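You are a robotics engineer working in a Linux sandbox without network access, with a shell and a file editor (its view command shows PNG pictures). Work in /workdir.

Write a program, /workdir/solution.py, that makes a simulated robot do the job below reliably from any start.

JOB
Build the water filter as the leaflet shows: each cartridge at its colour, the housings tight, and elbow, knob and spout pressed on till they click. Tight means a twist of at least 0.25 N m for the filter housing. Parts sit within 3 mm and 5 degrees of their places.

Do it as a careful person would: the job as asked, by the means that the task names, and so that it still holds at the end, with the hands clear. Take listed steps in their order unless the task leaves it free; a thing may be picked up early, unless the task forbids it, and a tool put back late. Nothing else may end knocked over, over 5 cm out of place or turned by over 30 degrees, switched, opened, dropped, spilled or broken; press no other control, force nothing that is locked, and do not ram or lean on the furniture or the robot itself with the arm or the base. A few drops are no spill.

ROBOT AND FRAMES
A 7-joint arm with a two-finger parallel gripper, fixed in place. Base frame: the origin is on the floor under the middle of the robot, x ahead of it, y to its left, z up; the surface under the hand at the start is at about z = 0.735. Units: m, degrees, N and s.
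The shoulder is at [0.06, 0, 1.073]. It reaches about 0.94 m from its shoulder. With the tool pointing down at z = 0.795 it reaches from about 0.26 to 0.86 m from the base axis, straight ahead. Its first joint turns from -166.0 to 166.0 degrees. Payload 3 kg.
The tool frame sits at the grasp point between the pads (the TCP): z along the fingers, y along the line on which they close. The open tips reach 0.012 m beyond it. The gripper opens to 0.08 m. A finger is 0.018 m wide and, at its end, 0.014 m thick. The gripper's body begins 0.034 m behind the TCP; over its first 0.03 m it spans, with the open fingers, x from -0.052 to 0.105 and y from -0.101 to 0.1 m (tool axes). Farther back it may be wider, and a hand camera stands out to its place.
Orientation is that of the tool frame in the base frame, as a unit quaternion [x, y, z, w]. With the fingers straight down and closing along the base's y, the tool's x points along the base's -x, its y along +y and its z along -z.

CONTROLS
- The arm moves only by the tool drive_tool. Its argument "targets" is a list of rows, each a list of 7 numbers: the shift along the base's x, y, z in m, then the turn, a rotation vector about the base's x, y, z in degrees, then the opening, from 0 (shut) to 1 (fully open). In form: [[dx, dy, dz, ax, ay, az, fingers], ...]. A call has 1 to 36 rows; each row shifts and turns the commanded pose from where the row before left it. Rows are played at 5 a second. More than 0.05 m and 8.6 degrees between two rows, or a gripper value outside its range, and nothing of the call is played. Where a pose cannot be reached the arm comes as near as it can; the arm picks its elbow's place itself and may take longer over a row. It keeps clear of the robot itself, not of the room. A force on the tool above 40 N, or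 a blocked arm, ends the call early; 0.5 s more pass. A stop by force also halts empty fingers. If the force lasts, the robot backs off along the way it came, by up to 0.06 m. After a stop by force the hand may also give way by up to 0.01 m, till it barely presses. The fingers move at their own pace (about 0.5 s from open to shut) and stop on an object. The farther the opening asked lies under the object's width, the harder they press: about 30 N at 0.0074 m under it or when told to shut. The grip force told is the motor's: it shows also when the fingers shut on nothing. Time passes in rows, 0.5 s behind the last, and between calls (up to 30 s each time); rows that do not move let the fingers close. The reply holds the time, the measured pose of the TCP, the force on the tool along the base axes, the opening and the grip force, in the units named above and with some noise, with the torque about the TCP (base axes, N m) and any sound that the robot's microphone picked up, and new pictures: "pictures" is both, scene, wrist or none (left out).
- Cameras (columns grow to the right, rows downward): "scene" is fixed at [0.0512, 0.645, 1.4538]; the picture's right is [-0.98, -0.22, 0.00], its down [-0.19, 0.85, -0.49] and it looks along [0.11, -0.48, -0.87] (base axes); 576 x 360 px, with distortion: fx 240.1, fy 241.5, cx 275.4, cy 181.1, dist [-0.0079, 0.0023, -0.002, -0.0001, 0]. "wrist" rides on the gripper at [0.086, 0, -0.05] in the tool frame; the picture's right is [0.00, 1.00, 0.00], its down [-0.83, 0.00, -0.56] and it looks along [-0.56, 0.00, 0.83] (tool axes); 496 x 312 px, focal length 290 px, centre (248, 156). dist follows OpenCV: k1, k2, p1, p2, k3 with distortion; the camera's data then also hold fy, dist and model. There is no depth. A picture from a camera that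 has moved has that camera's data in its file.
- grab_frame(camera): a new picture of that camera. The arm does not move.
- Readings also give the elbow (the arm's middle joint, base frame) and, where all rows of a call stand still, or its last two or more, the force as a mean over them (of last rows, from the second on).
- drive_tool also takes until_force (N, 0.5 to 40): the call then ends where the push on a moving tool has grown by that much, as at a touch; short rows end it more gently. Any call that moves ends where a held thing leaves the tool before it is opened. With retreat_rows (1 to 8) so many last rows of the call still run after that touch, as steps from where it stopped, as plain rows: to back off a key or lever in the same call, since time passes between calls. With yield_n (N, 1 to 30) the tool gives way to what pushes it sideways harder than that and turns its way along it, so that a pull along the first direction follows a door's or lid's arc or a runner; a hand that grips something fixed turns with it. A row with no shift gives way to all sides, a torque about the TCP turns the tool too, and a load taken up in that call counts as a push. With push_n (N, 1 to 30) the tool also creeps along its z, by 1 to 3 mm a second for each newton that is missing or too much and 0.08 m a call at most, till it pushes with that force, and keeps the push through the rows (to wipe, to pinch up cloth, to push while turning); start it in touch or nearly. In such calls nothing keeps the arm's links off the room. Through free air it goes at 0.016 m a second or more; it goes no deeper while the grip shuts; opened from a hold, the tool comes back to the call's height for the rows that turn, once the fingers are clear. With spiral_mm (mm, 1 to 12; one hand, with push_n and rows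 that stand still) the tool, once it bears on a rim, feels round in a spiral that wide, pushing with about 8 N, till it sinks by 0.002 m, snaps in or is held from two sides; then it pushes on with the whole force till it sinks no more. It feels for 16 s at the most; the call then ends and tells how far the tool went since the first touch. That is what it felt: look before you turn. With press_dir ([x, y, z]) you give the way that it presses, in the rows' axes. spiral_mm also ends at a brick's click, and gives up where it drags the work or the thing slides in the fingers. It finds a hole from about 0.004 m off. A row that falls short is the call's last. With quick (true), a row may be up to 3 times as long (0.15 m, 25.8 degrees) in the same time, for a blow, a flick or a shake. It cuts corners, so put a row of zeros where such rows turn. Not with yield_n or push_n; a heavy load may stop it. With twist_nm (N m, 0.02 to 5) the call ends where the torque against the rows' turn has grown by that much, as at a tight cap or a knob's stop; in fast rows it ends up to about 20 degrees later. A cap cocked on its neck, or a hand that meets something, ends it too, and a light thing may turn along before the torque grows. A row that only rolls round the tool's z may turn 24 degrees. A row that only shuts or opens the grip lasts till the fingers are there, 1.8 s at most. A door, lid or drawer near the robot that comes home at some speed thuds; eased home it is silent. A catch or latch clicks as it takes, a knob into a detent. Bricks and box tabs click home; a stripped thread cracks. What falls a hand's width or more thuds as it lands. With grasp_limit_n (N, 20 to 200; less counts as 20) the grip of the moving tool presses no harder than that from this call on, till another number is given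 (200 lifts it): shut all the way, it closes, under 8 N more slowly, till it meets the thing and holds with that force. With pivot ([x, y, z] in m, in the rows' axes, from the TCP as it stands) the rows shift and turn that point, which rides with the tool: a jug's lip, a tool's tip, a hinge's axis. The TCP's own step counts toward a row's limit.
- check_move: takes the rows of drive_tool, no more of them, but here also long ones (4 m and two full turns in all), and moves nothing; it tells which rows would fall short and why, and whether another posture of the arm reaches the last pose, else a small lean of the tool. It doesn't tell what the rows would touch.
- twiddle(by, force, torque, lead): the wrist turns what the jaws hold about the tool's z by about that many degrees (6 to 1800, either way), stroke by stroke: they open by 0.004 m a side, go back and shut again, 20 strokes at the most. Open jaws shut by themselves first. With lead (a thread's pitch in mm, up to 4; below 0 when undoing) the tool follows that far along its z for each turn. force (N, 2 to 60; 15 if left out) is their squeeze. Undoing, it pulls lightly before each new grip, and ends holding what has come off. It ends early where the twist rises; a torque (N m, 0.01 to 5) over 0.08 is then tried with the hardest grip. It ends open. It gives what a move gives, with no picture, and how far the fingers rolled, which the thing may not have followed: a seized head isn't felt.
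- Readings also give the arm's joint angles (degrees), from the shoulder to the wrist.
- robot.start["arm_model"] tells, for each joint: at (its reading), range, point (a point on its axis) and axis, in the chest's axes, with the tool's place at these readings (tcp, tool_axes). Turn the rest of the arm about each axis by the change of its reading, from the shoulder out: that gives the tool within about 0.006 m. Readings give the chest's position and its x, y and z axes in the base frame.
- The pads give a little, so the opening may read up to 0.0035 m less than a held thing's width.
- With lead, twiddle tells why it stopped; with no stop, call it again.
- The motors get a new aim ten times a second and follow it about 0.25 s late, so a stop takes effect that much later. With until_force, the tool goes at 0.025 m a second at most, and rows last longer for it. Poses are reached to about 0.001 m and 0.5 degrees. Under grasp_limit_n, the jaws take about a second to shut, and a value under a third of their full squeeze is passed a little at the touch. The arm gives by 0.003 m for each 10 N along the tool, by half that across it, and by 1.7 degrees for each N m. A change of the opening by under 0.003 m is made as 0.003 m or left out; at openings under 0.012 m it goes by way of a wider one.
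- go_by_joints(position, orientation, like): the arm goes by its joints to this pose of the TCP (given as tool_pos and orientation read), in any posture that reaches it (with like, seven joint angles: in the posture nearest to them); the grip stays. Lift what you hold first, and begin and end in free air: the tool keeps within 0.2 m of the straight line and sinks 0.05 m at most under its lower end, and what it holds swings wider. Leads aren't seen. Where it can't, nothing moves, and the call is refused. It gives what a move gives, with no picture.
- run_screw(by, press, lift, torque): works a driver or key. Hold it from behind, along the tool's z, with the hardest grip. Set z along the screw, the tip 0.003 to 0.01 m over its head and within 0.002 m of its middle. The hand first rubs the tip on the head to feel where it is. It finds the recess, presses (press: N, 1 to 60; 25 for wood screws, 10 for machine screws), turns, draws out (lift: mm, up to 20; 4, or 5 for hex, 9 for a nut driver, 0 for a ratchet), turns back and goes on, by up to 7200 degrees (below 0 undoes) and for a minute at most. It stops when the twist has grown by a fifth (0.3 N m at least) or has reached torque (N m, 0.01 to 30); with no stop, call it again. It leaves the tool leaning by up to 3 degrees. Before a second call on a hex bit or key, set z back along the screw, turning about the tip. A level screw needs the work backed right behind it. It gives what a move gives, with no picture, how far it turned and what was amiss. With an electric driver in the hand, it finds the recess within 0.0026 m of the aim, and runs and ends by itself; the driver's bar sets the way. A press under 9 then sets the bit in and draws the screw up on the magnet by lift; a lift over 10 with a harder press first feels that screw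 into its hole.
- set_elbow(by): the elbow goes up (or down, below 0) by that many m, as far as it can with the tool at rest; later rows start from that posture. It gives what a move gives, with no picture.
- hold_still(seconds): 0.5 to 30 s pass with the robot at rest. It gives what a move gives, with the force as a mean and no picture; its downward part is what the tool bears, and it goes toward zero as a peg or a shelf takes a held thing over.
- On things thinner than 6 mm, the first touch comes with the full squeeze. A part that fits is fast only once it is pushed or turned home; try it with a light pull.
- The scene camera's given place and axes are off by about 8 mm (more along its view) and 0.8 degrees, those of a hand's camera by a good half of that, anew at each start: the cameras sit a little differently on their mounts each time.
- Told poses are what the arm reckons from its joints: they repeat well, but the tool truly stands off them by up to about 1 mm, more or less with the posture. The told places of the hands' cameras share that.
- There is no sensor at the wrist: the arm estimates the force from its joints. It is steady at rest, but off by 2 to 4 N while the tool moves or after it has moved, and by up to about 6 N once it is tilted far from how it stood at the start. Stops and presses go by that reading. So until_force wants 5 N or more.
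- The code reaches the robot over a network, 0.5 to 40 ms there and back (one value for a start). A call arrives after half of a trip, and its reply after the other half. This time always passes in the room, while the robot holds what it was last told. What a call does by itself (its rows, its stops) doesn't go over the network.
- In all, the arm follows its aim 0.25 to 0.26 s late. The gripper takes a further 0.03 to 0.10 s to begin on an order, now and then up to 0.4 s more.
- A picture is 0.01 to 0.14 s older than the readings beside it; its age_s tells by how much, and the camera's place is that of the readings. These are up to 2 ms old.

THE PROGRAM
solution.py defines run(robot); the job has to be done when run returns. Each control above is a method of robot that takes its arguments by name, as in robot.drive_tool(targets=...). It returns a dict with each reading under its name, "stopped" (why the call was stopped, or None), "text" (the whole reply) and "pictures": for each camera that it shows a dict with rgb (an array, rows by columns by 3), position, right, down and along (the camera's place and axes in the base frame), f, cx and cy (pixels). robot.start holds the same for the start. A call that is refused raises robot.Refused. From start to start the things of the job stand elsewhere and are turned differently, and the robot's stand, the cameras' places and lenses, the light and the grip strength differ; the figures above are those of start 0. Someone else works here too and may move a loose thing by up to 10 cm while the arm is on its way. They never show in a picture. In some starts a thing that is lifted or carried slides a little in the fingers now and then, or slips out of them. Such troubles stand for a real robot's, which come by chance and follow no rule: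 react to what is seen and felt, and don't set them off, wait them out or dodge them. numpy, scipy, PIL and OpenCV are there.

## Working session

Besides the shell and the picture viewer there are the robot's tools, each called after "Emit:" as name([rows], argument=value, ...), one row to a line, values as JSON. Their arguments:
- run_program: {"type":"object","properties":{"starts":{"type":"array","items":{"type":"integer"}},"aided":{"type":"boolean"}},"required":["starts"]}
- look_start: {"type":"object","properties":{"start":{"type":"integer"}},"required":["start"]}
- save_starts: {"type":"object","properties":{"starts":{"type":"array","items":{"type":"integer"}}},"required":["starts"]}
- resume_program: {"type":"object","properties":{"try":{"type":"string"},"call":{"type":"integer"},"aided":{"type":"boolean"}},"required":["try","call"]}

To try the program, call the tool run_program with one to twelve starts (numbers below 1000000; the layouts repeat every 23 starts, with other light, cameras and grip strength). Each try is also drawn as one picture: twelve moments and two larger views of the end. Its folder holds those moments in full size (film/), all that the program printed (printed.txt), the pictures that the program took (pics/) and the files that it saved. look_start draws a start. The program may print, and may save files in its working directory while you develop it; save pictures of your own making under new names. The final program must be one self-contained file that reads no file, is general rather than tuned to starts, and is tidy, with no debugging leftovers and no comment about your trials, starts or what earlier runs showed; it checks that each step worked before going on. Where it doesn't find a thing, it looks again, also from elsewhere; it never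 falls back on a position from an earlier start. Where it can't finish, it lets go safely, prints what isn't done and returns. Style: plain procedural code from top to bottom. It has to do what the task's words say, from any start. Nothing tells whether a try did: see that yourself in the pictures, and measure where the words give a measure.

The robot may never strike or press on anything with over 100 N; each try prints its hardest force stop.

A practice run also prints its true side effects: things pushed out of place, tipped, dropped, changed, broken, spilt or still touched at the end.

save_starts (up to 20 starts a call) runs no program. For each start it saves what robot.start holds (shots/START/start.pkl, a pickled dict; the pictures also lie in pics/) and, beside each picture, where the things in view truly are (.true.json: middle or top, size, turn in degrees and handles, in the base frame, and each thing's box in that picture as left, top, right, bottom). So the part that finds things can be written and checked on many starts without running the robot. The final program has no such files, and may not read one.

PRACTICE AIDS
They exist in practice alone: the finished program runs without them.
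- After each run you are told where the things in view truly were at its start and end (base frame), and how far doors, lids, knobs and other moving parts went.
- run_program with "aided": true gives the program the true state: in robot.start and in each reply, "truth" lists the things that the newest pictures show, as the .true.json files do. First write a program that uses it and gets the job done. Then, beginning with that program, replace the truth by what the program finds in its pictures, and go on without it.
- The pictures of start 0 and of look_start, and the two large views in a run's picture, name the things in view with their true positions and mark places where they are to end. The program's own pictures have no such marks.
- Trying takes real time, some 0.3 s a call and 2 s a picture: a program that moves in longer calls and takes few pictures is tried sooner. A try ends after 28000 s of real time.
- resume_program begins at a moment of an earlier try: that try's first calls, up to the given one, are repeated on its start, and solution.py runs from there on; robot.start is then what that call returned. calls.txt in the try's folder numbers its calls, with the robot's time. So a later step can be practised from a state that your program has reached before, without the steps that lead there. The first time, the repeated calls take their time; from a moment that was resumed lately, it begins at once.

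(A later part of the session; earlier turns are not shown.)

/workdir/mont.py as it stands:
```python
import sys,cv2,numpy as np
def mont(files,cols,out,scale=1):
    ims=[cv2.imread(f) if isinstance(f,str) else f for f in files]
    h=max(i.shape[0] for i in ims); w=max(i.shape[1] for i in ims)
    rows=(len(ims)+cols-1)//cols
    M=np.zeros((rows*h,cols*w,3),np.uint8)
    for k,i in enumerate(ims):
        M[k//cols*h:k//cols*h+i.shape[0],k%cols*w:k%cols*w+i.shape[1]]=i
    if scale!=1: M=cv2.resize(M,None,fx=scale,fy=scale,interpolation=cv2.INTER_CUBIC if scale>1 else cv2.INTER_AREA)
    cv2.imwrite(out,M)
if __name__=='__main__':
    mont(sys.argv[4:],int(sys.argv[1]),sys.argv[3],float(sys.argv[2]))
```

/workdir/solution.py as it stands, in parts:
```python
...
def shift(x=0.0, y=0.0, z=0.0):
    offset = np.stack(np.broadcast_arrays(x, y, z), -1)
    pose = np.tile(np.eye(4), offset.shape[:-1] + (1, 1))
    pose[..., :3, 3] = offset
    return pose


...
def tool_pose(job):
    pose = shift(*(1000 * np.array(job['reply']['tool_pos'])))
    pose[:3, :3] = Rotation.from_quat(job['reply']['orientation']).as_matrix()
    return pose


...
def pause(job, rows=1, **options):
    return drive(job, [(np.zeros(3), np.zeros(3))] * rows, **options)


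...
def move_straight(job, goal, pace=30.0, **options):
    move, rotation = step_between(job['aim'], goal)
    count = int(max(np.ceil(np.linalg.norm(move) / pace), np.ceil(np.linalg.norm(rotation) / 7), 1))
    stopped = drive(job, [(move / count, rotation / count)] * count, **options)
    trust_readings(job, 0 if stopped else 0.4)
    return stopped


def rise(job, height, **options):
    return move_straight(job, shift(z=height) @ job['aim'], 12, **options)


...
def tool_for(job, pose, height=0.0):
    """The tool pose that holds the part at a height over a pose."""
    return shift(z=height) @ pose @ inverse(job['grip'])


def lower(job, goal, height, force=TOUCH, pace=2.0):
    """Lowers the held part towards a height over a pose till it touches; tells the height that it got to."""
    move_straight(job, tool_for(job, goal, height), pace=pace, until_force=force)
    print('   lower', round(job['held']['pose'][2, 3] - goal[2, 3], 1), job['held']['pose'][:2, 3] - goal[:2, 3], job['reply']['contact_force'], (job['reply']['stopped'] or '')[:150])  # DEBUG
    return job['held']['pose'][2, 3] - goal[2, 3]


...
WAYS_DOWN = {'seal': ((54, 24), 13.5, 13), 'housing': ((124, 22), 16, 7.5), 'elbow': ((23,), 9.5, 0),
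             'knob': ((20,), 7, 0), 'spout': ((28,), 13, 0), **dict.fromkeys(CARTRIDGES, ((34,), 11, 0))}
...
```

View /workdir/start0/pics/000_scene.png

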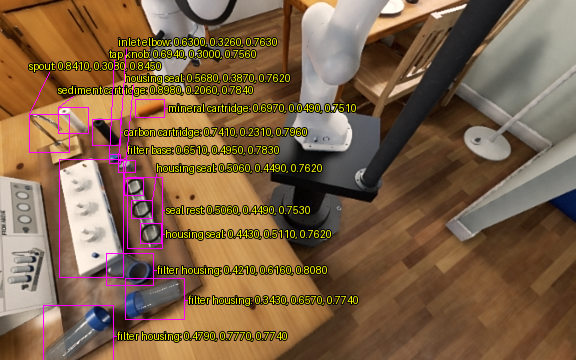

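```bash
cd /workdir && ls runs | tail -30; cat rj.py see.py off.py ed.py; cat runs/029_start10/out.txt | cut -c1-220 | head -150
```

```text
016_start20
016_start4
016_start9
017_start2
018_start2
019_start2
020_start2
021_start2
022_start0
022_start1
022_start3
022_start4
023_start3
023_start4
024_start3
024_start4
025_start3
025_start4
026_start0
026_start5
027_start0
028_start0
029_start10
029_start11
029_start13
029_start18
029_start6
029_start7
029_start8
029_start9
from off import *
def runjob(run,call=None):
    run='/workdir/runs/'+run; V=load(run)
    fs=sorted(glob.glob(run+'/job*.pkl'),key=lambda f:int(f.split('job')[-1][:-4]))
    def at(c):
        f=[f for f in fs if int(f.split('job')[-1][:-4])<=c][-1]; job=pickle.load(open(f,'rb'))
        for t in job['things']:
            old=t['shape']; t['shape']=S.SHAPES[t['kind']]+[dict({'rounding':0},**p) for p in old[len(S.SHAPES[t['kind']]):]]
        job['survey']=V[:12]; return job
    return V,at
def crop(im,c,w,h): return cv2.getRectSubPix(im,(w,h),tuple(map(float,c)))
def draw(job,v,things,zoom=3):
    im=cv2.resize((v['rgb'][:,:,::-1]*255).astype(np.uint8),None,fx=zoom,fy=zoom,interpolation=cv2.INTER_CUBIC); cam=S.camera_of(job,v)
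    for th,col in zip(things,[(0,255,0),(0,0,255),(255,0,255)]*3):
        P,_=S.visible_outline(th,S.solids_of([o for o in things if o is not th]),v,cam)
        for q in (S.project(v,cam,P)+.5)*zoom-.5: cv2.circle(im,tuple(np.round(q*8).astype(int)),10,col,-1,cv2.LINE_AA,3)
    return im
# see.py RUN cols scale idx...  (pictures by log index, rotated so fingers are on top)
import sys,pickle,cv2,numpy as np
from mont import mont
L=pickle.load(open('runs/'+sys.argv[1]+'/log.pkl','rb')); ims=[]
for k in map(int,sys.argv[4:]):
    im=np.ascontiguousarray(np.asarray(L[k]['pictures']['wrist']['rgb'])[:,:,::-1]); cv2.putText(im,f"{k} c{L[k]['call']}",(5,15),0,.5,(0,0,255),1); ims.append(im)
mont(ims,int(sys.argv[2]),'v/a.png',float(sys.argv[3]))
import glob,pickle,os,types,numpy as np,cv2,time
np.set_printoptions(precision=2,suppress=True,linewidth=200)
S=types.ModuleType('S'); src=''.join(open(f).read() for f in sorted(glob.glob('/workdir/src/[0-9]*.py')))
open('/workdir/v/cat.py','w').write(src); exec(compile(src,'/workdir/v/cat.py','exec'),S.__dict__)
SURV=sorted(glob.glob('/workdir/runs/01[56]_*'),key=lambda r:int(r.split('start')[1]))
def load(run):
    L=pickle.load(open(run+'/log.pkl','rb'))
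    V=[]
    for l in L:
        v=S.read_picture(dict(l,gripper_width=l['width'])); v['log']=l; V.append(v)
    return V
def truths(V):
    T={}
    for v in V:
        for t in v['log']['truth']: T[(t['name'],tuple(t['centre']) if 'housing' in t['name'] else 0)]=t
    return list(T.values())
def job_of(run,V):
    f=run+'/mount.npy'; job={}
    if os.path.exists(f): job['mount']=np.load(f)
    else: S.calibrate(job,V[:12])
    return job

KIND={'filter base':'base','housing seal':'seal','sediment cartridge':'sediment','carbon cartridge':'carbon','mineral cartridge':'mineral','filter housing':'housing','spout':'spout','tap knob':'knob','inlet elbow':'elbow','seal rest':'rest','walnut pastry board':'board','spout stand':'stand'}
MID={'base':(0,0,36),'seal':(0,0,3),'sediment':(0,0,49),'carbon':(0,0,49),'mineral':(0,0,49),'housing':(0,0,61),'spout':(0,-31,85.5),'knob':(0,0,9.5),'elbow':(-5.5,0,16),'rest':(0,0,6),'board':(0,0,-6),'stand':(0,0,15)}
def true_thing(t):
    k=KIND[t['name']]; R=S.turn(z=t['yaw'])@(S.turn(y=t['tilt']) if k!='spout' else S.turn(x=t['tilt']))
    return S.new_thing(k,S.shift(*np.array(t['centre'])*1000)@R@S.shift(*-np.array(MID[k])))
def true_things(V): return [true_thing(t) for t in truths(V) if t['name'] in KIND]
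def centre(th): return S.carry(th['pose'],MID[th['kind']])
def overlay(job,v,things,zoom=2,crop=None):
    im=cv2.resize((v['rgb'][:,:,::-1]*255).astype(np.uint8),None,fx=zoom,fy=zoom,interpolation=cv2.INTER_CUBIC); cam=S.camera_of(job,v)
    for th in things:
        P,_=S.visible_outline(th,S.solids_of([o for o in job['things'] if o is not th and o['kind']!='board']),v,cam)
        for q in (S.project(v,cam,P)+.5)*zoom-.5: cv2.circle(im,tuple(np.round(q*8).astype(int)),7,(0,255,0),-1,cv2.LINE_AA,3)
    if crop:
        c=S.project(v,cam,centre(things[0]))*zoom; im=cv2.getRectSubPix(im,(crop,crop),tuple(c))
    return cv2.rotate(im,cv2.ROTATE_180)
from mont import mont
def sub(p,*pairs):
    s=open(p).read()
    for a,b in pairs:
        assert a in s,(p,a)
        s=s.replace(a,b)
    open(p,'w').write(s)
def cut(p,start,end,new):
    s=open(p).read(); a=s.index(start); b=s.index(end,a) if end else len(s); open(p,'w').write(s[:a]+new+s[b:])
   find_again seal 35 [0.69, 0.84] moved [0.05 0.06 1.01]
[31 p15] ('seal', -90.0, 0) at [436. 449. 763.] err [ 0.56 -0.39  0.83] yaw 40.1 cost 1.2 tilt 5 h 4 yaw 0 direct
   still_there 0.85 0.52 [0.36 0.39 0.  ]
   [call 37 drive_tool stopped: stopped in row 1: the force on the tool passed its limit at 40 N (the readings are from after the stop); the commanded pose is now the measured one] [0.4352, 0.4483, 0.7646] [30.0, 39.6, 1
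   gripped 42.2 1.8
   lower 53.8 [-0.36  0.09] [-0.4, -0.5, 0.4] 
   base_seen 0.72 [ 0.57  0.16 -0.43] [-0.   -0.    0.15]
   stub 0.5 [0.21 0.15 0.  ]
   lower 34.4 [ 0.48 -0.04] [-0.5, -1.6, 0.0] 
   lower 24.5 [-0.55  0.44] [0.1, -0.2, 0.0] 
   measure_grip 0.36 gain 0.27 [ 2.1   0.24 -3.26] [0.47 2.13 0.02] ERR [ -9.9 -14.1   7.2] tilt 2/5
   lower 22.0 [-0.1  -0.43] [-1.6, -1.8, 1.3] stopped in row 5: the force on the tool changed by as much as was asked; the commanded pose now lies on the row's line, as far along as the tool got
   measure_grip 0.61 gain 0.09 [-2.52 -0.55 -2.48] [  3.85 -13.48  -0.22] ERR [ -8.9 -13.1   8.5] tilt 14/3
   lower 25.7 [1.19 0.18] [-0.2, -1.1, 3.0] stopped in row 4: the force on the tool changed by as much as was asked; the commanded pose now lies on the row's line, as far along as the tool got
   measure_grip 0.23 gain 0.18 [-1.37 -0.13  0.45] [-1.6   2.17 -0.  ] ERR [ -5.4 -10.9  11.3] tilt 3/17
   lower 25.0 [0.22 0.34] [0.4, 0.1, 1.3] stopped in row 4: the force on the tool changed by as much as was asked; the commanded pose now lies on the row's line, as far along as the tool got
   measure_grip 0.55 gain 0.01 [ 0.1  -0.06 -0.2 ] [-0.63 -0.78 -0.  ] ERR [ -6.5 -11.3  11.4] tilt 1/15
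   lower 25.2 [0.84 0.1 ] [-0.2, -1.4, 2.4] stopped in row 3: the force on the tool changed by as much as was asked; the commanded pose now lies on the row's line, as far along as the tool got
   measure_grip 0.38 gain 0.15 [-3.94  0.06 -1.97] [-0.45  2.   -0.02] ERR [-3.1 -6.6 12.3] tilt 2/15
   lower 25.4 [0.6  1.12] [0.2, -1.1, 1.8] stopped in row 4: the force on the tool changed by as much as was asked; the commanded pose now lies on the row's line, as far along as the tool got
   measure_grip 0.3 gain 0.09 [-7.63  0.2   1.52] [-0.5  -0.25  0.01] ERR [ 0.4 -1.9  9.3] tilt 1/13
   lower 20.8 [ 0.48 -0.5 ] [0.3, -1.2, 1.7] stopped in row 5: the force on the tool changed by as much as was asked; the commanded pose now lies on the row's line, as far along as the tool got
   measure_grip 0.26 gain 0.0 [-0.44  0.03  0.19] [ 0.35 -0.16 -0.  ] ERR [ 0.  -1.   8.7] tilt 0/13
   lower 15.1 [0.8  1.32] [2.5, 0.8, 2.8] 
   measure_grip 0.52 gain 0.03 [0.32 0.   0.22] [ 0.    0.68 -0.  ] ERR [-0.4 -1.2  8. ] tilt 1/10
   lower 11.3 [0.47 0.46] [1.6, 1.1, 0.3] stopped in row 5: the force on the tool changed by as much as was asked; the commanded pose now lies on the row's line, as far along as the tool got
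   base_seen 0.92 [-0.19  0.1  -0.2 ] [-0.   -0.    0.07]
   inspect [0.83 0.88 0.53 0.53 0.61 0.56 0.46 0.41 0.54 0.53 0.56] 0.51 [-0.34 -0.13 -2.09] [-0.54 -0.6  -0.04]
   find_again seal 35 [0.65, 0.71] moved [-2.    0.52  0.71]
[87 p32] ('seal', 0.0, 0) at [496. 387. 762.] err [ 0.66 -0.15  0.42] yaw 50.9 cost 1.3 tilt 5 h 4 yaw 0 direct
   still_there 0.75 0.41 [0.31 0.42 0.  ]
   gripped 25.2 35.5
   lower 54.0 [-0.26 -0.22] [0.0, -0.3, 0.2] 
   base_seen 0.8 [ 0.08  0.08 -0.28] [-0.    0.    0.07]
   stub 0.5 [ 0.18 -0.2  -0.  ]
   lower 33.6 [-0.52  0.16] [0.0, 0.0, -0.2] 
   lower 24.7 [-0.52  0.36] [-0.3, 0.0, -0.3] 
   measure_grip 0.87 gain 0.68 [-2.42  0.09  3.32] [-0.5   8.82 -0.07] ERR [ 0.6  0.3 -1.5] tilt 9/5
   lower 14.0 [ 0.01 -0.12] [0.5, -0.2, 1.0] 
   measure_grip 0.85 gain 0.04 [-0.19 -0.03  0.2 ] [-0.1   0.09  0.  ] ERR [ 1.6  0.2 -0.9] tilt 0/4
   lower 6.8 [0.27 0.84] [1.0, 2.5, 2.9] 
   base_seen 0.88 [-0.15 -0.18 -0.41] [-0.   -0.    0.08]
   inspect [0.76 0.72 0.29 0.5  0.44 0.42 0.46 0.48 0.41 0.54 0.53] 0.41 [ 0.37  0.47 -1.99] [ 0.41 -0.36 -0.01]
   find_again seal 35 [0.7, 0.08] moved [-8.35  4.51  0.71]
[119 p43] ('seal', 90.0, 0) at [365. 515. 763.] err [0.12 0.22 0.6 ] yaw 39.0 cost 2.0 tilt 0 h 4 yaw 0 direct
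   still_there 0.82 0.49 [0.51 0.36 0.  ]
   gripped 25.2 34.6
   lower 54.1 [-0.42  1.14] [-0.9, -1.2, 0.9] 
   base_seen 0.73 [ 0.13  0.91 -0.35] [ 0.    0.   -0.13]
   stub 0.55 [ 0.18 -0.16 -0.  ]
   lower 33.9 [-0.   -0.08] [-1.2, -0.4, 1.5] 
   lower 24.2 [-0.19  0.12] [-1.5, -0.8, 1.4] 
   measure_grip 0.69 gain 0.07 [-1.22  0.1   1.18] [-0.04  2.26 -0.02] ERR [-0.2 -1.3  1.8] tilt 2/0
   lower 13.9 [-0.52  0.19] [-0.8, -0.9, 1.2] 
   measure_grip 0.8 gain 0.0 [-0.26 -0.03  0.54] [0.01 0.59 0.  ] ERR [-0.  -0.9  0.7] tilt 0/2
   lower 5.7 [-0.35 -0.64] [-1.0, 0.1, 1.1] 
   base_seen 0.91 [-0.2   0.3  -0.12] [-0.    0.    0.12]
   inspect [0.76 0.8  0.77 0.59 0.61 0.53 0.42 0.48 0.55 0.57 0.59] 0.44 [-0.38  0.87 -2.72] [-0.09 -1.06 -0.03]
   find_again mineral 35 [0.46, 0.62] moved [0.   0.25 0.58]
[151 p54] ('mineral', 90.0, 0) at [714. 174. 797.] err [-0.17 -0.16  1.34] yaw -30.4 cost 0.0 tilt 5 h 79 yaw 0 direct
   still_there 0.8 0.33 [ 0.27 -0.03  0.  ]
   gripped 33.3 35.5
   lower 34.6 [ 0.58 -0.53] [0.2, 0.2, -0.8] 
   measure_grip 0.85 gain 0.03 [-0.35 -0.22  0.36] [ 0.1  -0.05  0.01] ERR [ 0.6 -0.6  0.6] tilt 0/0
   base_seen 0.98 [-0.33  0.06  0.04] [ 0.   -0.    0.06]
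   lower -1.2 [0.36 0.6 ] [0.1, -0.8, 1.3] stopped in row 21: the force on the tool changed by as much as was asked; the commanded pose now lies on the row's line, as far along as the tool got
   base_seen 0.91 [0.07 0.02 0.02] [-0.   -0.    0.06]
   inspect [0.86 0.87 0.57] 0.37 [-0.08  0.17 -0.76] [ 0.   -0.11  0.  ]
   find_again carbon 35 [0.43, 0.51] moved [ 0.3  -0.15 -0.36]
[176 p62] ('carbon', 0.0, 0) at [542. 150. 751.] err [ 0.76 -0.71  0.48] yaw -174.6 cost 4.2 tilt -60 h 81 yaw 0 stop [575.  37. 735.] up 1.00
   still_there 0.76 0.35 [-0.07  0.32 -0.  ]
   gripped 32.6 35.6
   lower 44.5 [0.1  0.01] [-5.2, -2.8, -2.1] 
   measure_grip 0.85 gain 0.07 [-0.54 -0.01  2.49] [-0.01  0.05  0.02] ERR [ 0.   1.9 -0.3] tilt 0/179
   lower 7.8 [-0.04  0.17] [-4.7, -3.1, -1.9] 
   lower 0.2 [0.11 0.23] [-4.5, -2.8, -0.6] stopped in row 6: the force on the tool changed by as much as was asked; the commanded pose now lies on the row's line, as far along as the tool got
   find_again carbon 35 [0.46, 0.58] moved [-0.1  -1.05  0.39]
[198 p68] ('carbon', 0.0, 0) at [576.  36. 784.] err [-0.35 -0.35  0.59] yaw -59.3 cost 0.2 tilt 15 h 79 yaw 0 direct
   still_there 0.89 0.33 [ 0.46 -0.12 -0.  ]
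   gripped 33.3 35.2
   lower 33.2 [-0.46 -0.32] [0.6, -0.6, 0.0] 
   measure_grip 0.96 gain 0.03 [-1.37  0.08 -0.42] [-0.04 -0.51 -0.01] ERR [0.5 0.  0.9] tilt 0/180
   base_seen 0.86 [ 0.65 -0.85  0.03] [-0.    0.    0.15]
   lower -1.1 [-0.1   0.43] [-0.2, 0.0, 1.7] stopped in row 21: the force on the tool changed by as much as was asked; the commanded pose now lies on the row's line, as far along as the tool got
   base_seen 0.83 [ 0.17 -0.18 -0.21] [-0.   -0.    0.11]
   inspect [0.8  0.81 0.56] 0.25 [-0.04  0.21 -1.16] [ 0.17 -0.34  0.  ]
   find_again sediment 35 [0.49, 0.64] moved [0.11 0.13 0.09]
[224 p76] ('sediment', -90.0, 0) at [862. 161. 753.] err [-0.2  -0.38  1.51] yaw -4.9 cost 5.4 tilt 70 h 80 yaw 0 stop [575.  37. 735.] up 1.00
   still_there 0.73 0.26 [ 0.09 -0.07  0.  ]
   gripped 32.3 35.0
   lower 45.1 [-0.36  0.25] [1.8, -1.1, -2.5] 
   measure_grip 0.84 gain 0.03 [ 0.12  0.   -0.29] [0.   0.13 0.02] ERR [ 0.5 -0.3  1. ] tilt 0/179
   lower 8.1 [-0.74  0.3 ] [0.9, -1.4, -2.3] 
   lower 0.8 [-0.64  0.2 ] [0.6, -1.2, -0.8] stopped in row 7: the force on the tool changed by as much as was asked; the commanded pose now lies on the row's line, as far along as the tool got
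   find_again sediment 35 [0.43, 0.6] moved [-0.42 -1.45  0.45]
[247 p82] ('sediment', -90.0, 0) at [575.  35. 785.] err [ 0.51 -0.79  1.24] yaw -59.2 cost 0.2 tilt 15 h 79 yaw 0 direct
   still_there 0.82 0.33 [0.24 0.05 0.  ]
   gripped 32.6 35.1
   lower 34.4 [ 0.65 -0.08] [1.6, -1.0, 1.0] 
   measure_grip 0.82 gain 0.02 [ 0.16 -0.35  0.18] [0.14 0.14 0.04] ERR [ 0.9 -0.5  1.4] tilt 0/180
   base_seen 0.94 [ 0.04 -0.24  0.05] [ 0.   -0.    0.09]
   lower -0.7 [0.06 0.1 ] [0.7, -0.9, 2.2] stopped in row 21: the force on the tool changed by as much as was asked; the commanded pose now lies on the row's line, as far along as the tool got
   base_seen 0.88 [ 0.23 -0.32 -0.17] [-0.  -0.   0.1]
   inspect [0.78 0.5  0.56] 0.18 [ 0.54  0.16 -0.26] [ 0.13 -0.07  0.  ]
   find_again housing 35 [0.37, 0.51] moved [ 0.04 -0.09  0.4 ]
[272 p90] ('housing', -90.0, 0) at [351. 615. 808.] err [ 0.89 -0.58  0.72] yaw 37.2 cost 0.0 tilt 0 h 103 yaw 0 direct
   still_there 0.8 0.31 [0.01 0.07 0.  ]
   gripped 53.0 34.9
   lower 123.7 [-0.52 -0.02] [-1.1, -1.1, 1.2] 
   measure_grip 0.81 gain 0.03 [-1.01 -0.16 -0.44] [ 0.08 -0.37  0.  ] ERR [ 0.6 -0.1  1.7] tilt 0/0
   base_seen 0.96 [-0.03  0.01  0.02] [0.   0.   0.21]
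   lower 32.2 [-0.38 -0.41] [0.0, -1.5, 0.4] 
   lower 22.5 [-0.08 -0.21] [-0.6, -1.4, -0.3] 
   measure_grip 0.61 gain 0.02 [ 0.14 -0.18 -0.22] [0.08 0.16 0.  ] ERR [ 0.6 -0.5  1.2] tilt 0/1
   lower 8.2 [0.14 0.89] [-0.6, -1.8, 0.7] stopped in row 10: the force on the tool changed by as much as was asked; the commanded pose now lies on the row's line, as far along as the tool got
   stroke -185 -325 [ 0.  0. -1.]
   turned 140 [0.08, -0.06, 0.04] [-3.0, -0.7, 0.7] 
   turned 280 [-0.05, -0.02, -0.06] [0.3, 3.7, 2.7] 
   turned 420 [-0.12, -0.05, 0.02] [-1.2, 2.1, 2.8] 
   turned 560 [0.29, -0.05, 0.04] [-1.5, 2.6, 2.0] 
   turned 700 [0.3, -0.1, -0.09] [-3.6, -2.8, 2.7] 
   turned 840 [0.19, -0.01, -0.07] [-2.7, 1.1, 1.5] 
   turned 980 [0.21, -0.01, -0.02] [1.9, 1.7, 2.2] 
   turned 1086 [0.08, -0.36, -0.47] [-0.6, -0.5, 0.2] stopped in row 22: the torque grew by the amount asked; the 
   turned 1087 [-0.18, -0.17, -0.45] [-1.1, -0.4, -0.1] stopped in row 3: the torque grew by the amount asked; the c
   base_seen 0.87 [-0.36 -0.47 -0.09] [-0.   -0.    0.05]
   inspect [0.73 0.78 0.57] 0.21 [ 0.08  0.23 -2.12] [-0.23  0.62  0.01]
   find_again housing 35 [0.37, 0.45] moved [-1.03 -0.28 -2.05]
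[343 p100] ('housing', 0.0, 0) at [235. 644. 773.] err [-0.6   0.01 -0.97] yaw 93.7 cost 6.0 tilt -70 h 94 yaw 0 stop [ 94. 517. 735.] up 1.00
   still_there 0.49 0.2 [0.29 0.37 0.  ]
   gripped 52.7 35.4
   lower 44.9 [ 0.03 -0.53] [-0.1, -2.2, -3.5] 
   measure_grip 0.69 gain 0.22 [0.58 0.56 7.14] [-0.06  0.95  0.05] ERR [-7.  -2.7 -2.4] tilt 1/2
   lower 8.0 [-0.4   0.47] [-0.1, -2.5, -1.9] 
   lower -1.1 [-0.23  0.39] [-1.1, -2.0, -1.0] stopped in row 7: the force on the tool changed by as much as was asked; the commanded pose now lies on the row's line, as far along as the tool got
   find_again housing 35 [0.3, 0.35] moved [5.69 2.51 0.5 ]
[365 p106] ('housing', 0.0, 0) at [100. 520. 795.] err [ 0.8  -0.01 -0.64] yaw 173.5 cost 0.1 tilt 10 h 103 yaw 0 direct
   still_there 0.81 0.27 [ 0.03  0.66 -0.  ]
   gripped 53.0 34.6
   lower 124.4 [ 0.49 -0.13] [-0.5, -1.0, -0.7] 
   measure_grip 0.7 gain 0.02 [-0.74 -0.02 -0.44] [ 0.02 -0.13  0.  ] ERR [ 0.8 -0.6 -0. ] tilt 0/0
   base_seen 0.78 [-0.   -0.04 -0.2 ] [-0.    0.    0.04]
   lower 31.4 [0.36 0.04] [0.6, -1.2, -0.3] 
   lower 21.1 [0.36 0.64] [0.8, -1.5, -1.1] 
   measure_grip 0.7 gain 0.0 [ 0.29  0.02 -0.24] [-0.03  0.17 -0.01] ERR [ 1.1 -0.4 -0.4] tilt 0/0
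   lower 6.8 [0.07 0.47] [2.2, 0.1, -0.2] stopped in row 9: the force on the tool changed by as much as was asked; the commanded pose now lies on the row's line, as far along as the tool got
   stroke -195 -335 [ 0.  0. -1.]
   turned 140 [-0.02, 0.04, -0.03] [-4.0, 1.2, 2.5] 
   turned 280 [0.24, -0.14, -0.01] [-4.3, 0.8, 2.8] 
   turned 420 [0.08, -0.05, -0.07] [-1.7, 1.3, 2.2] 
```

```bash
cd /workdir && grep -n "knob" runs/029_start10/out.txt | cut -c1-200; awk '/\(.knob., 157/{f=1} f' runs/029_start10/out.txt | cut -c1-170 | head -50; sed -n 31,40p runs/029_start10/trace.txt | cut -c1-260
```

```text
219:   find_again knob 35 [0.43, 0.59] moved [ 0.38 -0.11  0.01]
220:[600 p152] ('knob', 157, -27) at [595. 282. 757.] err [ 0.73 -1.26  1.22] yaw 45.7 cost 2.8 tilt -15 h 16 yaw 0 direct
240:!! insert failed knob 649
[600 p152] ('knob', 157, -27) at [595. 282. 757.] err [ 0.73 -1.26  1.22] yaw 45.7 cost 2.8 tilt -15 h 16 yaw 0 direct
   still_there 0.8 0.37 [ 0.16 -0.04 -0.  ]
   gripped 25.8 35.0
   lower 19.8 [ 0.25 -0.28] [-2.0, 0.1, 1.4] 
   measure_grip 0.65 gain 0.0 [ 0.11 -0.01 -0.26] [-0.01  0.1   0.  ] ERR [ 0.5 -0.4  0.5] tilt 0/0
   base_seen 0.69 [-1.01  0.41  0.04] [-0.    0.    0.09]
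   stub 0.85 [ 0.33 -1.44 -0.  ]
   lower 9.1 [0.38 0.67] [-1.4, -0.4, 1.6] stopped in row 9: the force on the tool changed by as much as was asked; the commanded pose now lies on the row's line, as far 
   lower 9.2 [0.02 0.26] [-0.7, -1.1, 0.7] stopped in row 8: the force on the tool changed by as much as was asked; the commanded pose now lies on the row's line, as far 
   lower 9.7 [-0.75  0.51] [-1.7, -1.5, 1.3] stopped in row 7: the force on the tool changed by as much as was asked; the commanded pose now lies on the row's line, as fa
   lower 8.6 [0.39 1.01] [-0.5, -0.2, -0.9] stopped in row 8: the force on the tool changed by as much as was asked; the commanded pose now lies on the row's line, as far
   lower 9.2 [-1.08 -0.1 ] [-2.4, -0.8, 0.9] stopped in row 7: the force on the tool changed by as much as was asked; the commanded pose now lies on the row's line, as fa
   lower 9.8 [ 0.12 -0.41] [-1.9, -2.3, 1.3] stopped in row 8: the force on the tool changed by as much as was asked; the commanded pose now lies on the row's line, as fa
   lower 9.7 [ 0.46 -0.39] [-1.4, -0.7, 1.6] stopped in row 8: the force on the tool changed by as much as was asked; the commanded pose now lies on the row's line, as fa
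   lower 9.5 [ 0.74 -0.06] [-0.8, -0.9, 0.4] stopped in row 7: the force on the tool changed by as much as was asked; the commanded pose now lies on the row's line, as fa
   lower 10.0 [0.54 0.06] [-1.2, -0.7, 0.6] stopped in row 7: the force on the tool changed by as much as was asked; the commanded pose now lies on the row's line, as far
   lower 9.9 [0.44 0.11] [-1.0, -0.9, 0.9] stopped in row 7: the force on the tool changed by as much as was asked; the commanded pose now lies on the row's line, as far 
   lower 9.8 [0.15 0.75] [-1.6, -1.2, 1.2] stopped in row 8: the force on the tool changed by as much as was asked; the commanded pose now lies on the row's line, as far 
   lower 9.7 [-0.12  0.7 ] [-0.8, -1.0, 0.9] stopped in row 8: the force on the tool changed by as much as was asked; the commanded pose now lies on the row's line, as fa
   lower 9.6 [0.72 0.1 ] [-1.4, -1.5, 0.7] stopped in row 7: the force on the tool changed by as much as was asked; the commanded pose now lies on the row's line, as far 
!! insert failed knob 649
   lower 20.0 [-0.23  0.25] [-1.1, -0.5, 0.3] 
   measure_grip 0.65 gain -0.0 [ 0.05 -0.01 -0.05] [-0.01  0.03  0.  ] ERR [ 0.2 -1.3  0.8] tilt 0/0
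   stub 0.85 [ 0.19 -1.5  -0.  ]
   lower 0.2 [-0.38  0.4 ] [-0.3, -0.5, 1.0] stopped in row 14: the force on the tool changed by as much as was asked; the commanded pose now lies on the row's line, as f
   [call 657 heard snap]
   lower -1.2 [-0.34  0.81] [-0.8, -0.7, 1.1] stopped in row 12: the force on the tool changed by as much as was asked; the commanded pose now lies on the row's line, as 
   base_seen 0.75 [ 0.48  0.01 -0.08] [ 0.    0.   -0.27]
   inspect [0.84 0.84 0.33] 0.27 [-0.15  0.04 -1.87] [-0.57  0.33  0.01]
   find_again spout 35 [0.01, 0.14, 0.23] moved [-2.74 -4.06 -0.08]
[669 p162] ('spout', 157, 24) at [799. 308. 844.] err [ 1.59  2.39 -2.42] yaw -2.7 cost 0.4 tilt -10 h 165 yaw 90 direct
   still_there 0.3 0.1 [-0.21 -0.16 -0.  ]
   gripped 9.2 35.0
   lower 28.1 [ 0.74 -0.36] [-0.2, -1.5, 0.2] 
   measure_grip 0.73 gain 0.09 [-3.82 -0.26 -0.09] [ 0.02 -1.   -0.25] ERR [ 2.7  0.9 -2.9] tilt 1/1
   base_seen 0.75 [ 0.14 -0.04 -0.09] [-0.    0.   -0.22]
   stub 0.0 [0. 0. 0.]
   lower -3.8 [0.5  1.11] [-2.0, 0.2, 4.2] 
   [call 683 heard snap]
   lower -4.9 [2.5  1.95] [-0.9, -0.5, 17.1] 
   base_seen 0.75 [ 0.1  -0.02 -0.2 ] [ 0.    0.   -0.22]
   inspect [0.62 0.63 0.46] 0.12 [-0.24  0.12 -0.83] [-0.3   0.01  0.33]
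The water filter is built.
31 1r d[0. 0. 0.] a[0. 0. 0.] o80 {'pictures': 'wrist'} -> p[475.2 462.2 843.1] q[   5   55   52   91  -32   73 -135] f[-0.8, -1.5, -0.8] w79.9 g0.1  
32 1r d[0. 0. 0.] a[0. 0. 0.] o77  -> p[475.2 462.2 843.1] q[   5   55   52   91  -32   73 -135] f[-0.9, -1.5, -0.7] w76.8 g0.0  
33 29r d[-39.3 -13.6 -49.5] a[ -26.7  -30.6 -150.5] o77  -> p[435.6 449.6 793.2] q[ 29  36  21 114 -20  38  18] f[-0.2, -0.2, 1.3] w76.8 g0.1  
34 1r d[0. 0. 0.] a[0. 0. 0.] o77 {'pictures': 'wrist'} -> p[435.4 449.5 793.6] q[ 29  36  21 114 -20  38  18] f[-0.2, -0.1, 0.9] w76.8 g0.0  
35 8r d[  0.   -0.7 -29.5] a[-0.1  0.3  0.2] o77 {'until_force': 7.0} -> p[435.1 448.7 764.4] q[ 30  40  20 113 -21  36  19] f[-1.2, -1.4, 4.3] w76.8 g0.1  
36 1r d[0. 0. 0.] a[0. 0. 0.] o56  -> p[434.9 448.4 764.5] q[ 30  40  20 113 -21  36  19] f[-1.4, -1.5, 4.1] w55.8 g0.0  
37 1r d[0. 0. 0.] a[0. 0. 0.] o0  -> p[435.2 448.3 764.6] q[ 30  40  20 113 -21  36  19] f[0.0, -1.0, 0.6] w42.2 g1.8 stopped in row 1: the force on the tool passed its limit at 40 N (the  
38 4r d[ 0.  0. 32.] a[0. 0. 0.] o0 {'until_force': 15} -> p[434.7 448.5 796.7] q[ 29  35  21 114 -19  39  18] f[0.2, -0.4, -2.0] w25.2 g34.3  
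39 8r d[73.3 95.2 55.1] a[0.  0.1 8.6] o0  -> p[508.4 543.8 851. ] q[ 34  48  22  82 -19  59   7] f[-1.2, -1.1, 0.3] w25.2 g34.0  
40 1r d[0. 0. 0.] a[0. 0. 0.] o0 {'pictures': 'wrist'} -> p[508.1 543.8 851.3] q[ 34  48  22  82 -19  59   7] f[-1.2, -1.2, 0.3] w25.2 g34.3  
```

```bash
cd /workdir && for s in 026_start5 029_start7 029_start13; do grep -n -B2 -A1 "passed its limit" runs/$s/trace.txt | cut -c1-250 | head -8; done
```

```text
34-34 1r d[0. 0. 0.] a[0. 0. 0.] o77 {'pictures': 'wrist'} -> p[507.1 377.5 793.6] q[ 24  35  16 114 -16  38   6] f[2.0, 1.0, 0.9] w77.0 g0.1  
35-35 8r d[ -0.8  -0.  -30.1] a[0. 0. 0.] o77 {'until_force': 7.0} -> p[506.4 377.8 764.2] q[ 25  39  15 113 -17  35   7] f[-0.7, -1.2, 4.5] w76.8 g0.0  
36:36 1r d[0. 0. 0.] a[0. 0. 0.] o56  -> p[505.4 378.4 764.2] q[ 26  38  14 114 -17  35   7] f[0.7, -0.9, 2.0] w60.0 g0.1 stopped in row 1: the force on the tool passed its limit at 40 N (the  
37-37 1r d[0. 0. 0.] a[0. 0. 0.] o0  -> p[505.5 377.4 764.6] q[ 25  38  15 114 -17  35   7] f[0.5, -0.4, -0.7] w25.6 g29.0  
35-35 8r d[  0.1  -0.3 -30. ] a[ 0.4 -0.1 -0.1] o77 {'until_force': 7.0} -> p[470.7 413.6 764.3] q[ 21  40  24 113 -26  37  17] f[-3.1, -0.5, 3.9] w76.8 g0.1  
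36-36 1r d[0. 0. 0.] a[0. 0. 0.] o56  -> p[471.  413.7 764.3] q[ 21  40  24 113 -26  37  17] f[-2.1, -0.4, 5.0] w55.7 g0.1  
37:37 1r d[0. 0. 0.] a[0. 0. 0.] o0  -> p[471.3 413.4 766.1] q[ 21  40  24 113 -26  37  17] f[-4.7, -1.7, 4.3] w25.7 g23.8 stopped in row 1: the force on the tool passed its limit at 40 N (the  
38-38 4r d[ 0.  0. 32.] a[0. 0. 0.] o0 {'until_force': 15} -> p[471.1 413.5 796.2] q[ 20  36  26 114 -24  40  16] f[-1.7, -1.6, 0.6] w25.7 g24.1  
35-35 8r d[  0.5   0.2 -29.3] a[-0.2 -0.1  0.1] o77 {'until_force': 7.0} -> p[540.8 414.3 764. ] q[ 56  44 -16 105  19  33 -16] f[-0.5, 1.0, 2.9] w77.0 g0.1  
36-36 1r d[0. 0. 0.] a[0. 0. 0.] o56  -> p[540.9 414.5 763.9] q[ 56  44 -15 105  19  34 -17] f[0.7, 2.1, 3.0] w56.2 g0.8  
37:37 1r d[0. 0. 0.] a[0. 0. 0.] o0  -> p[540.2 414.9 763.9] q[ 56  44 -15 105  19  34 -16] f[-1.1, 0.3, -0.8] w46.5 g0.9 stopped in row 1: the force on the tool passed its limit at 40 N (the  
38-38 4r d[ 0.  0. 32.] a[0. 0. 0.] o0 {'until_force': 15} -> p[540.8 414.3 795.4] q[ 57  40 -16 107  18  36 -16] f[-2.4, 2.1, -3.4] w25.2 g34.0  
```

```bash
cd /workdir && python3 see.py 029_start10 2 1.6 15 32 41 43; for s in runs/029_start*/ runs/026*/; do echo $s; grep -A3 "8r d.*until_force': 7.0" $s/trace.txt | grep -B2 -A1 "o0  ->" | head -14 | sed -E 's/q\[[^]]*\]//' | cut -c1-150 | awk 'NR<=4'; done
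```

```text
runs/029_start10/
35 8r d[  0.   -0.7 -29.5] a[-0.1  0.3  0.2] o77 {'until_force': 7.0} -> p[435.1 448.7 764.4]  f[-1.2, -1.4, 4.3] w76.8 g0.1  
36 1r d[0. 0. 0.] a[0. 0. 0.] o56  -> p[434.9 448.4 764.5]  f[-1.4, -1.5, 4.1] w55.8 g0.0  
37 1r d[0. 0. 0.] a[0. 0. 0.] o0  -> p[435.2 448.3 764.6]  f[0.0, -1.0, 0.6] w42.2 g1.8 stopped in row 1: the force on the tool passed its limit at 40
38 4r d[ 0.  0. 32.] a[0. 0. 0.] o0 {'until_force': 15} -> p[434.7 448.5 796.7]  f[0.2, -0.4, -2.0] w25.2 g34.3  
runs/029_start11/
35 8r d[  0.4  -0.3 -30.9] a[ 0.1  0.  -0. ] o77 {'until_force': 7.0} -> p[541.3 414.  764.7]  f[0.6, -2.7, 3.3] w77.1 g0.0  
36 1r d[0. 0. 0.] a[0. 0. 0.] o56  -> p[541.3 414.3 764.7]  f[-0.1, -2.2, 3.8] w55.9 g0.0  
37 1r d[0. 0. 0.] a[0. 0. 0.] o0  -> p[540.8 414.1 764.9]  f[0.9, -1.9, 4.7] w25.1 g34.5  
38 4r d[ 0.  0. 32.] a[0. 0. 0.] o0 {'until_force': 15} -> p[541.  413.7 795.5]  f[1.6, -0.1, -2.0] w24.7 g34.1  
runs/029_start13/
35 8r d[  0.5   0.2 -29.3] a[-0.2 -0.1  0.1] o77 {'until_force': 7.0} -> p[540.8 414.3 764. ]  f[-0.5, 1.0, 2.9] w77.0 g0.1  
36 1r d[0. 0. 0.] a[0. 0. 0.] o56  -> p[540.9 414.5 763.9]  f[0.7, 2.1, 3.0] w56.2 g0.8  
37 1r d[0. 0. 0.] a[0. 0. 0.] o0  -> p[540.2 414.9 763.9]  f[-1.1, 0.3, -0.8] w46.5 g0.9 stopped in row 1: the force on the tool passed its limit at 4
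38 4r d[ 0.  0. 32.] a[0. 0. 0.] o0 {'until_force': 15} -> p[540.8 414.3 795.4]  f[-2.4, 2.1, -3.4] w25.2 g34.0  
runs/029_start18/
35 8r d[  0.4  -0.4 -29.6] a[ 0.3  0.1 -0. ] o77 {'until_force': 7.0} -> p[532.  351.5 764. ]  f[0.3, 2.2, 0.0] w77.0 g0.1  
36 1r d[0. 0. 0.] a[0. 0. 0.] o56  -> p[531.9 351.5 764. ]  f[0.2, 2.1, -0.1] w56.0 g0.1  
37 1r d[0. 0. 0.] a[0. 0. 0.] o0  -> p[532.  351.5 764.4]  f[0.1, 2.4, 0.1] w25.1 g37.0  
38 4r d[ 0.  0. 32.] a[0. 0. 0.] o0 {'until_force': 15} -> p[531.7 351.  795.9]  f[0.5, 0.8, -0.7] w25.1 g37.4  
runs/029_start6/
35 8r d[ -0.4  -0.4 -29.1] a[ 0.  -0.1  0. ] o77 {'until_force': 7.0} -> p[504.4 448.7 763. ]  f[0.4, 1.3, -0.9] w77.0 g0.0  
36 1r d[0. 0. 0.] a[0. 0. 0.] o56  -> p[504.2 448.9 763. ]  f[0.6, 1.4, -0.7] w56.0 g0.0  
37 1r d[0. 0. 0.] a[0. 0. 0.] o0  -> p[504.3 449.1 764.8]  f[0.3, 0.6, 2.9] w24.8 g35.1  
38 4r d[ 0.  0. 32.] a[0. 0. 0.] o0 {'until_force': 15} -> p[503.4 448.8 794.7]  f[2.3, 0.1, -1.4] w25.2 g36.0  
runs/029_start7/
35 8r d[  0.1  -0.3 -30. ] a[ 0.4 -0.1 -0.1] o77 {'until_force': 7.0} -> p[470.7 413.6 764.3]  f[-3.1, -0.5, 3.9] w76.8 g0.1  
36 1r d[0. 0. 0.] a[0. 0. 0.] o56  -> p[471.  413.7 764.3]  f[-2.1, -0.4, 5.0] w55.7 g0.1  
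37 1r d[0. 0. 0.] a[0. 0. 0.] o0  -> p[471.3 413.4 766.1]  f[-4.7, -1.7, 4.3] w25.7 g23.8 stopped in row 1: the force on the tool passed its limit at 
38 4r d[ 0.  0. 32.] a[0. 0. 0.] o0 {'until_force': 15} -> p[471.1 413.5 796.2]  f[-1.7, -1.6, 0.6] w25.7 g24.1  
runs/029_start8/
35 8r d[  0.1   0.1 -29.7] a[ 0.1  0.  -0.2] o77 {'until_force': 7.0} -> p[575.4 -90.8 764.6]  f[2.0, 1.3, 2.9] w77.0 g0.2  
36 1r d[0. 0. 0.] a[0. 0. 0.] o56  -> p[575.4 -91.3 764.5]  f[1.5, 1.8, 3.4] w55.9 g0.0  
37 1r d[0. 0. 0.] a[0. 0. 0.] o0  -> p[575.3 -90.8 764.9]  f[-0.1, 1.2, 4.3] w24.9 g40.7  
38 4r d[ 0.  0. 32.] a[0. 0. 0.] o0 {'until_force': 15} -> p[575.1 -91.1 795. ]  f[0.3, 0.7, -1.0] w24.9 g41.1  
runs/029_start9/
46 8r d[  0.   -0.2 -29.3] a[ 0.1 -0.2  0.2] o77 {'until_force': 7.0} -> p[497.1 367.5 764. ]  f[0.4, 0.0, -1.2] w76.8 g0.1  
47 1r d[0. 0. 0.] a[0. 0. 0.] o56  -> p[497.  367.5 764.1]  f[0.7, 0.3, 0.5] w56.2 g0.1  
48 1r d[0. 0. 0.] a[0. 0. 0.] o0  -> p[497.1 367.6 764.2]  f[-1.1, 0.4, 0.9] w25.4 g29.9  
49 4r d[ 0.  0. 32.] a[0. 0. 0.] o0 {'until_force': 15} -> p[496.3 367.6 796.1]  f[0.0, -0.5, -2.2] w25.4 g30.3  
runs/026_start0/
35 8r d[ -0.1  -0.3 -28.9] a[ 0.1 -0.2 -0.1] o77 {'until_force': 7.0} -> p[506.  448.7 763.3]  f[0.3, 0.7, 0.7] w77.0 g0.1  
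36 1r d[0. 0. 0.] a[0. 0. 0.] o56  -> p[506.2 448.5 763.4]  f[0.7, 0.4, 0.2] w56.0 g0.0  
37 1r d[0. 0. 0.] a[0. 0. 0.] o0  -> p[506.2 448.5 763.6]  f[0.8, 0.4, 0.5] w25.4 g28.7  
38 4r d[ 0.  0. 32.] a[0. 0. 0.] o0 {'until_force': 15} -> p[505.9 448.8 795.4]  f[0.5, -0.1, -0.4] w25.4 g28.9  
runs/026_start5/
35 8r d[ -0.8  -0.  -30.1] a[0. 0. 0.] o77 {'until_force': 7.0} -> p[506.4 377.8 764.2]  f[-0.7, -1.2, 4.5] w76.8 g0.0  
36 1r d[0. 0. 0.] a[0. 0. 0.] o56  -> p[505.4 378.4 764.2]  f[0.7, -0.9, 2.0] w60.0 g0.1 stopped in row 1: the force on the tool passed its limit at 4
37 1r d[0. 0. 0.] a[0. 0. 0.] o0  -> p[505.5 377.4 764.6]  f[0.5, -0.4, -0.7] w25.6 g29.0  
38 4r d[ 0.  0. 32.] a[0. 0. 0.] o0 {'until_force': 15} -> p[505.6 377.3 796.3]  f[1.5, 0.7, -1.1] w25.6 g28.6  
```

View /workdir/v/a.png

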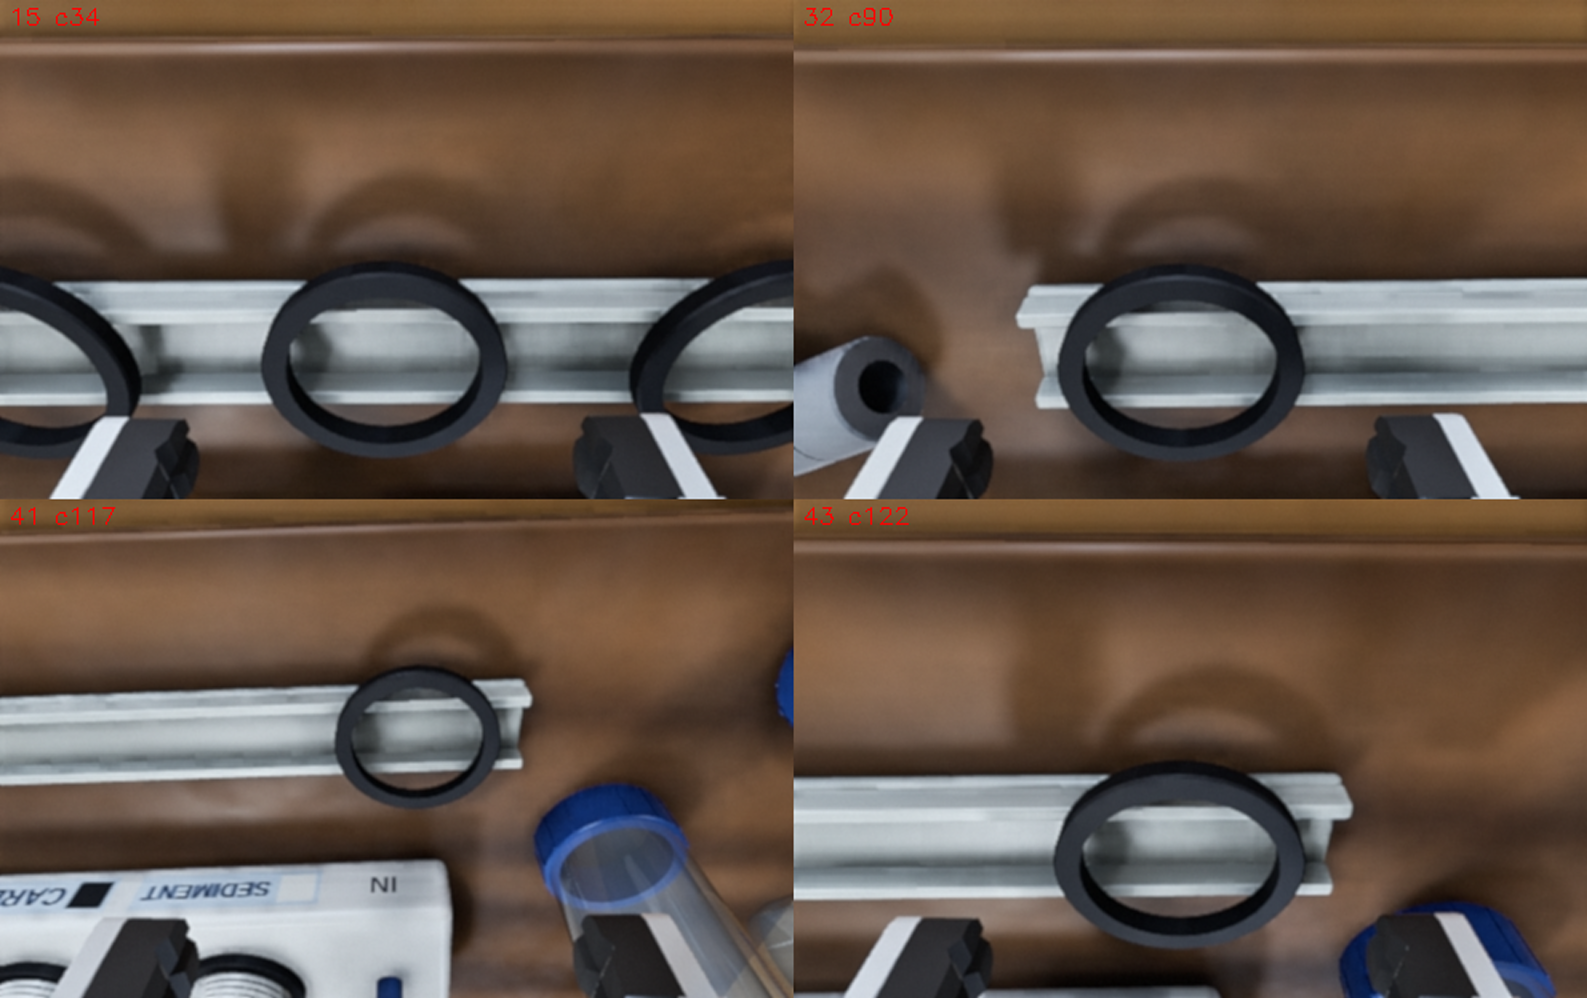

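```bash
cd /workdir && rm -rf src_bak4 && cp -r src src_bak4 && cat > v/exp_spiral.py <<'EOF'
RESUME = ('/workdir/runs/029_start10', 600)
def feel_in(job, goal):
    kind = job['held']['kind']
    heights, entered, release = WAYS_DOWN[kind]
    offs = {'knob': [(2.2, 1.0), (-1.0, -2.8), (1.2,0)], 'spout': [(2.5, 2.0), (-3.5, 1)]}[kind]
    for n, off in enumerate(offs):
        trial = shift(*off) @ goal
        move_straight(job, tool_for(job, trial, heights[-1] - 2))
        h = lower(job, trial, release - 25)
        if h >= entered:
            t0 = job['reply']['t']
            pause(job, 3, push_n=9, spiral_mm=4, press_dir=[0, 0, -1])
            print('!! spiral', kind, off, job['reply']['t'] - t0, (job['held']['pose'] - goal)[:3, 3], job['reply']['contact_force'], job['reply']['stopped'], job['sounds'])
            print('!! TEXT', job['reply']['text'][:400]); print('!! TEXT2', job['reply']['text'][400:800])
            job['aim'] = tool_pose(job)
            pause(job, 2)
            print('!! after', (job['held']['pose'] - goal)[:3, 3], job['reply']['contact_force'])
        here = shift(*(job['held']['pose'] - goal)[:2, 3]) @ goal
        if 'snap' in job['sounds'] or n == len(offs) - 1: return here
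        rise(job, 14)
EOF
cat src/[0-9]*.py src/dev.py v/exp_spiral.py > solution.py && python3 -m py_compile solution.py; sed -n 598,602p runs/029_start10/calls.txt | cut -c1-100
```

```text
598 1255.9 s drive_tool
599 1259.7 s drive_tool
600 1260.4 s drive_tool
601 1263.1 s drive_tool
602 1265.6 s drive_tool
```

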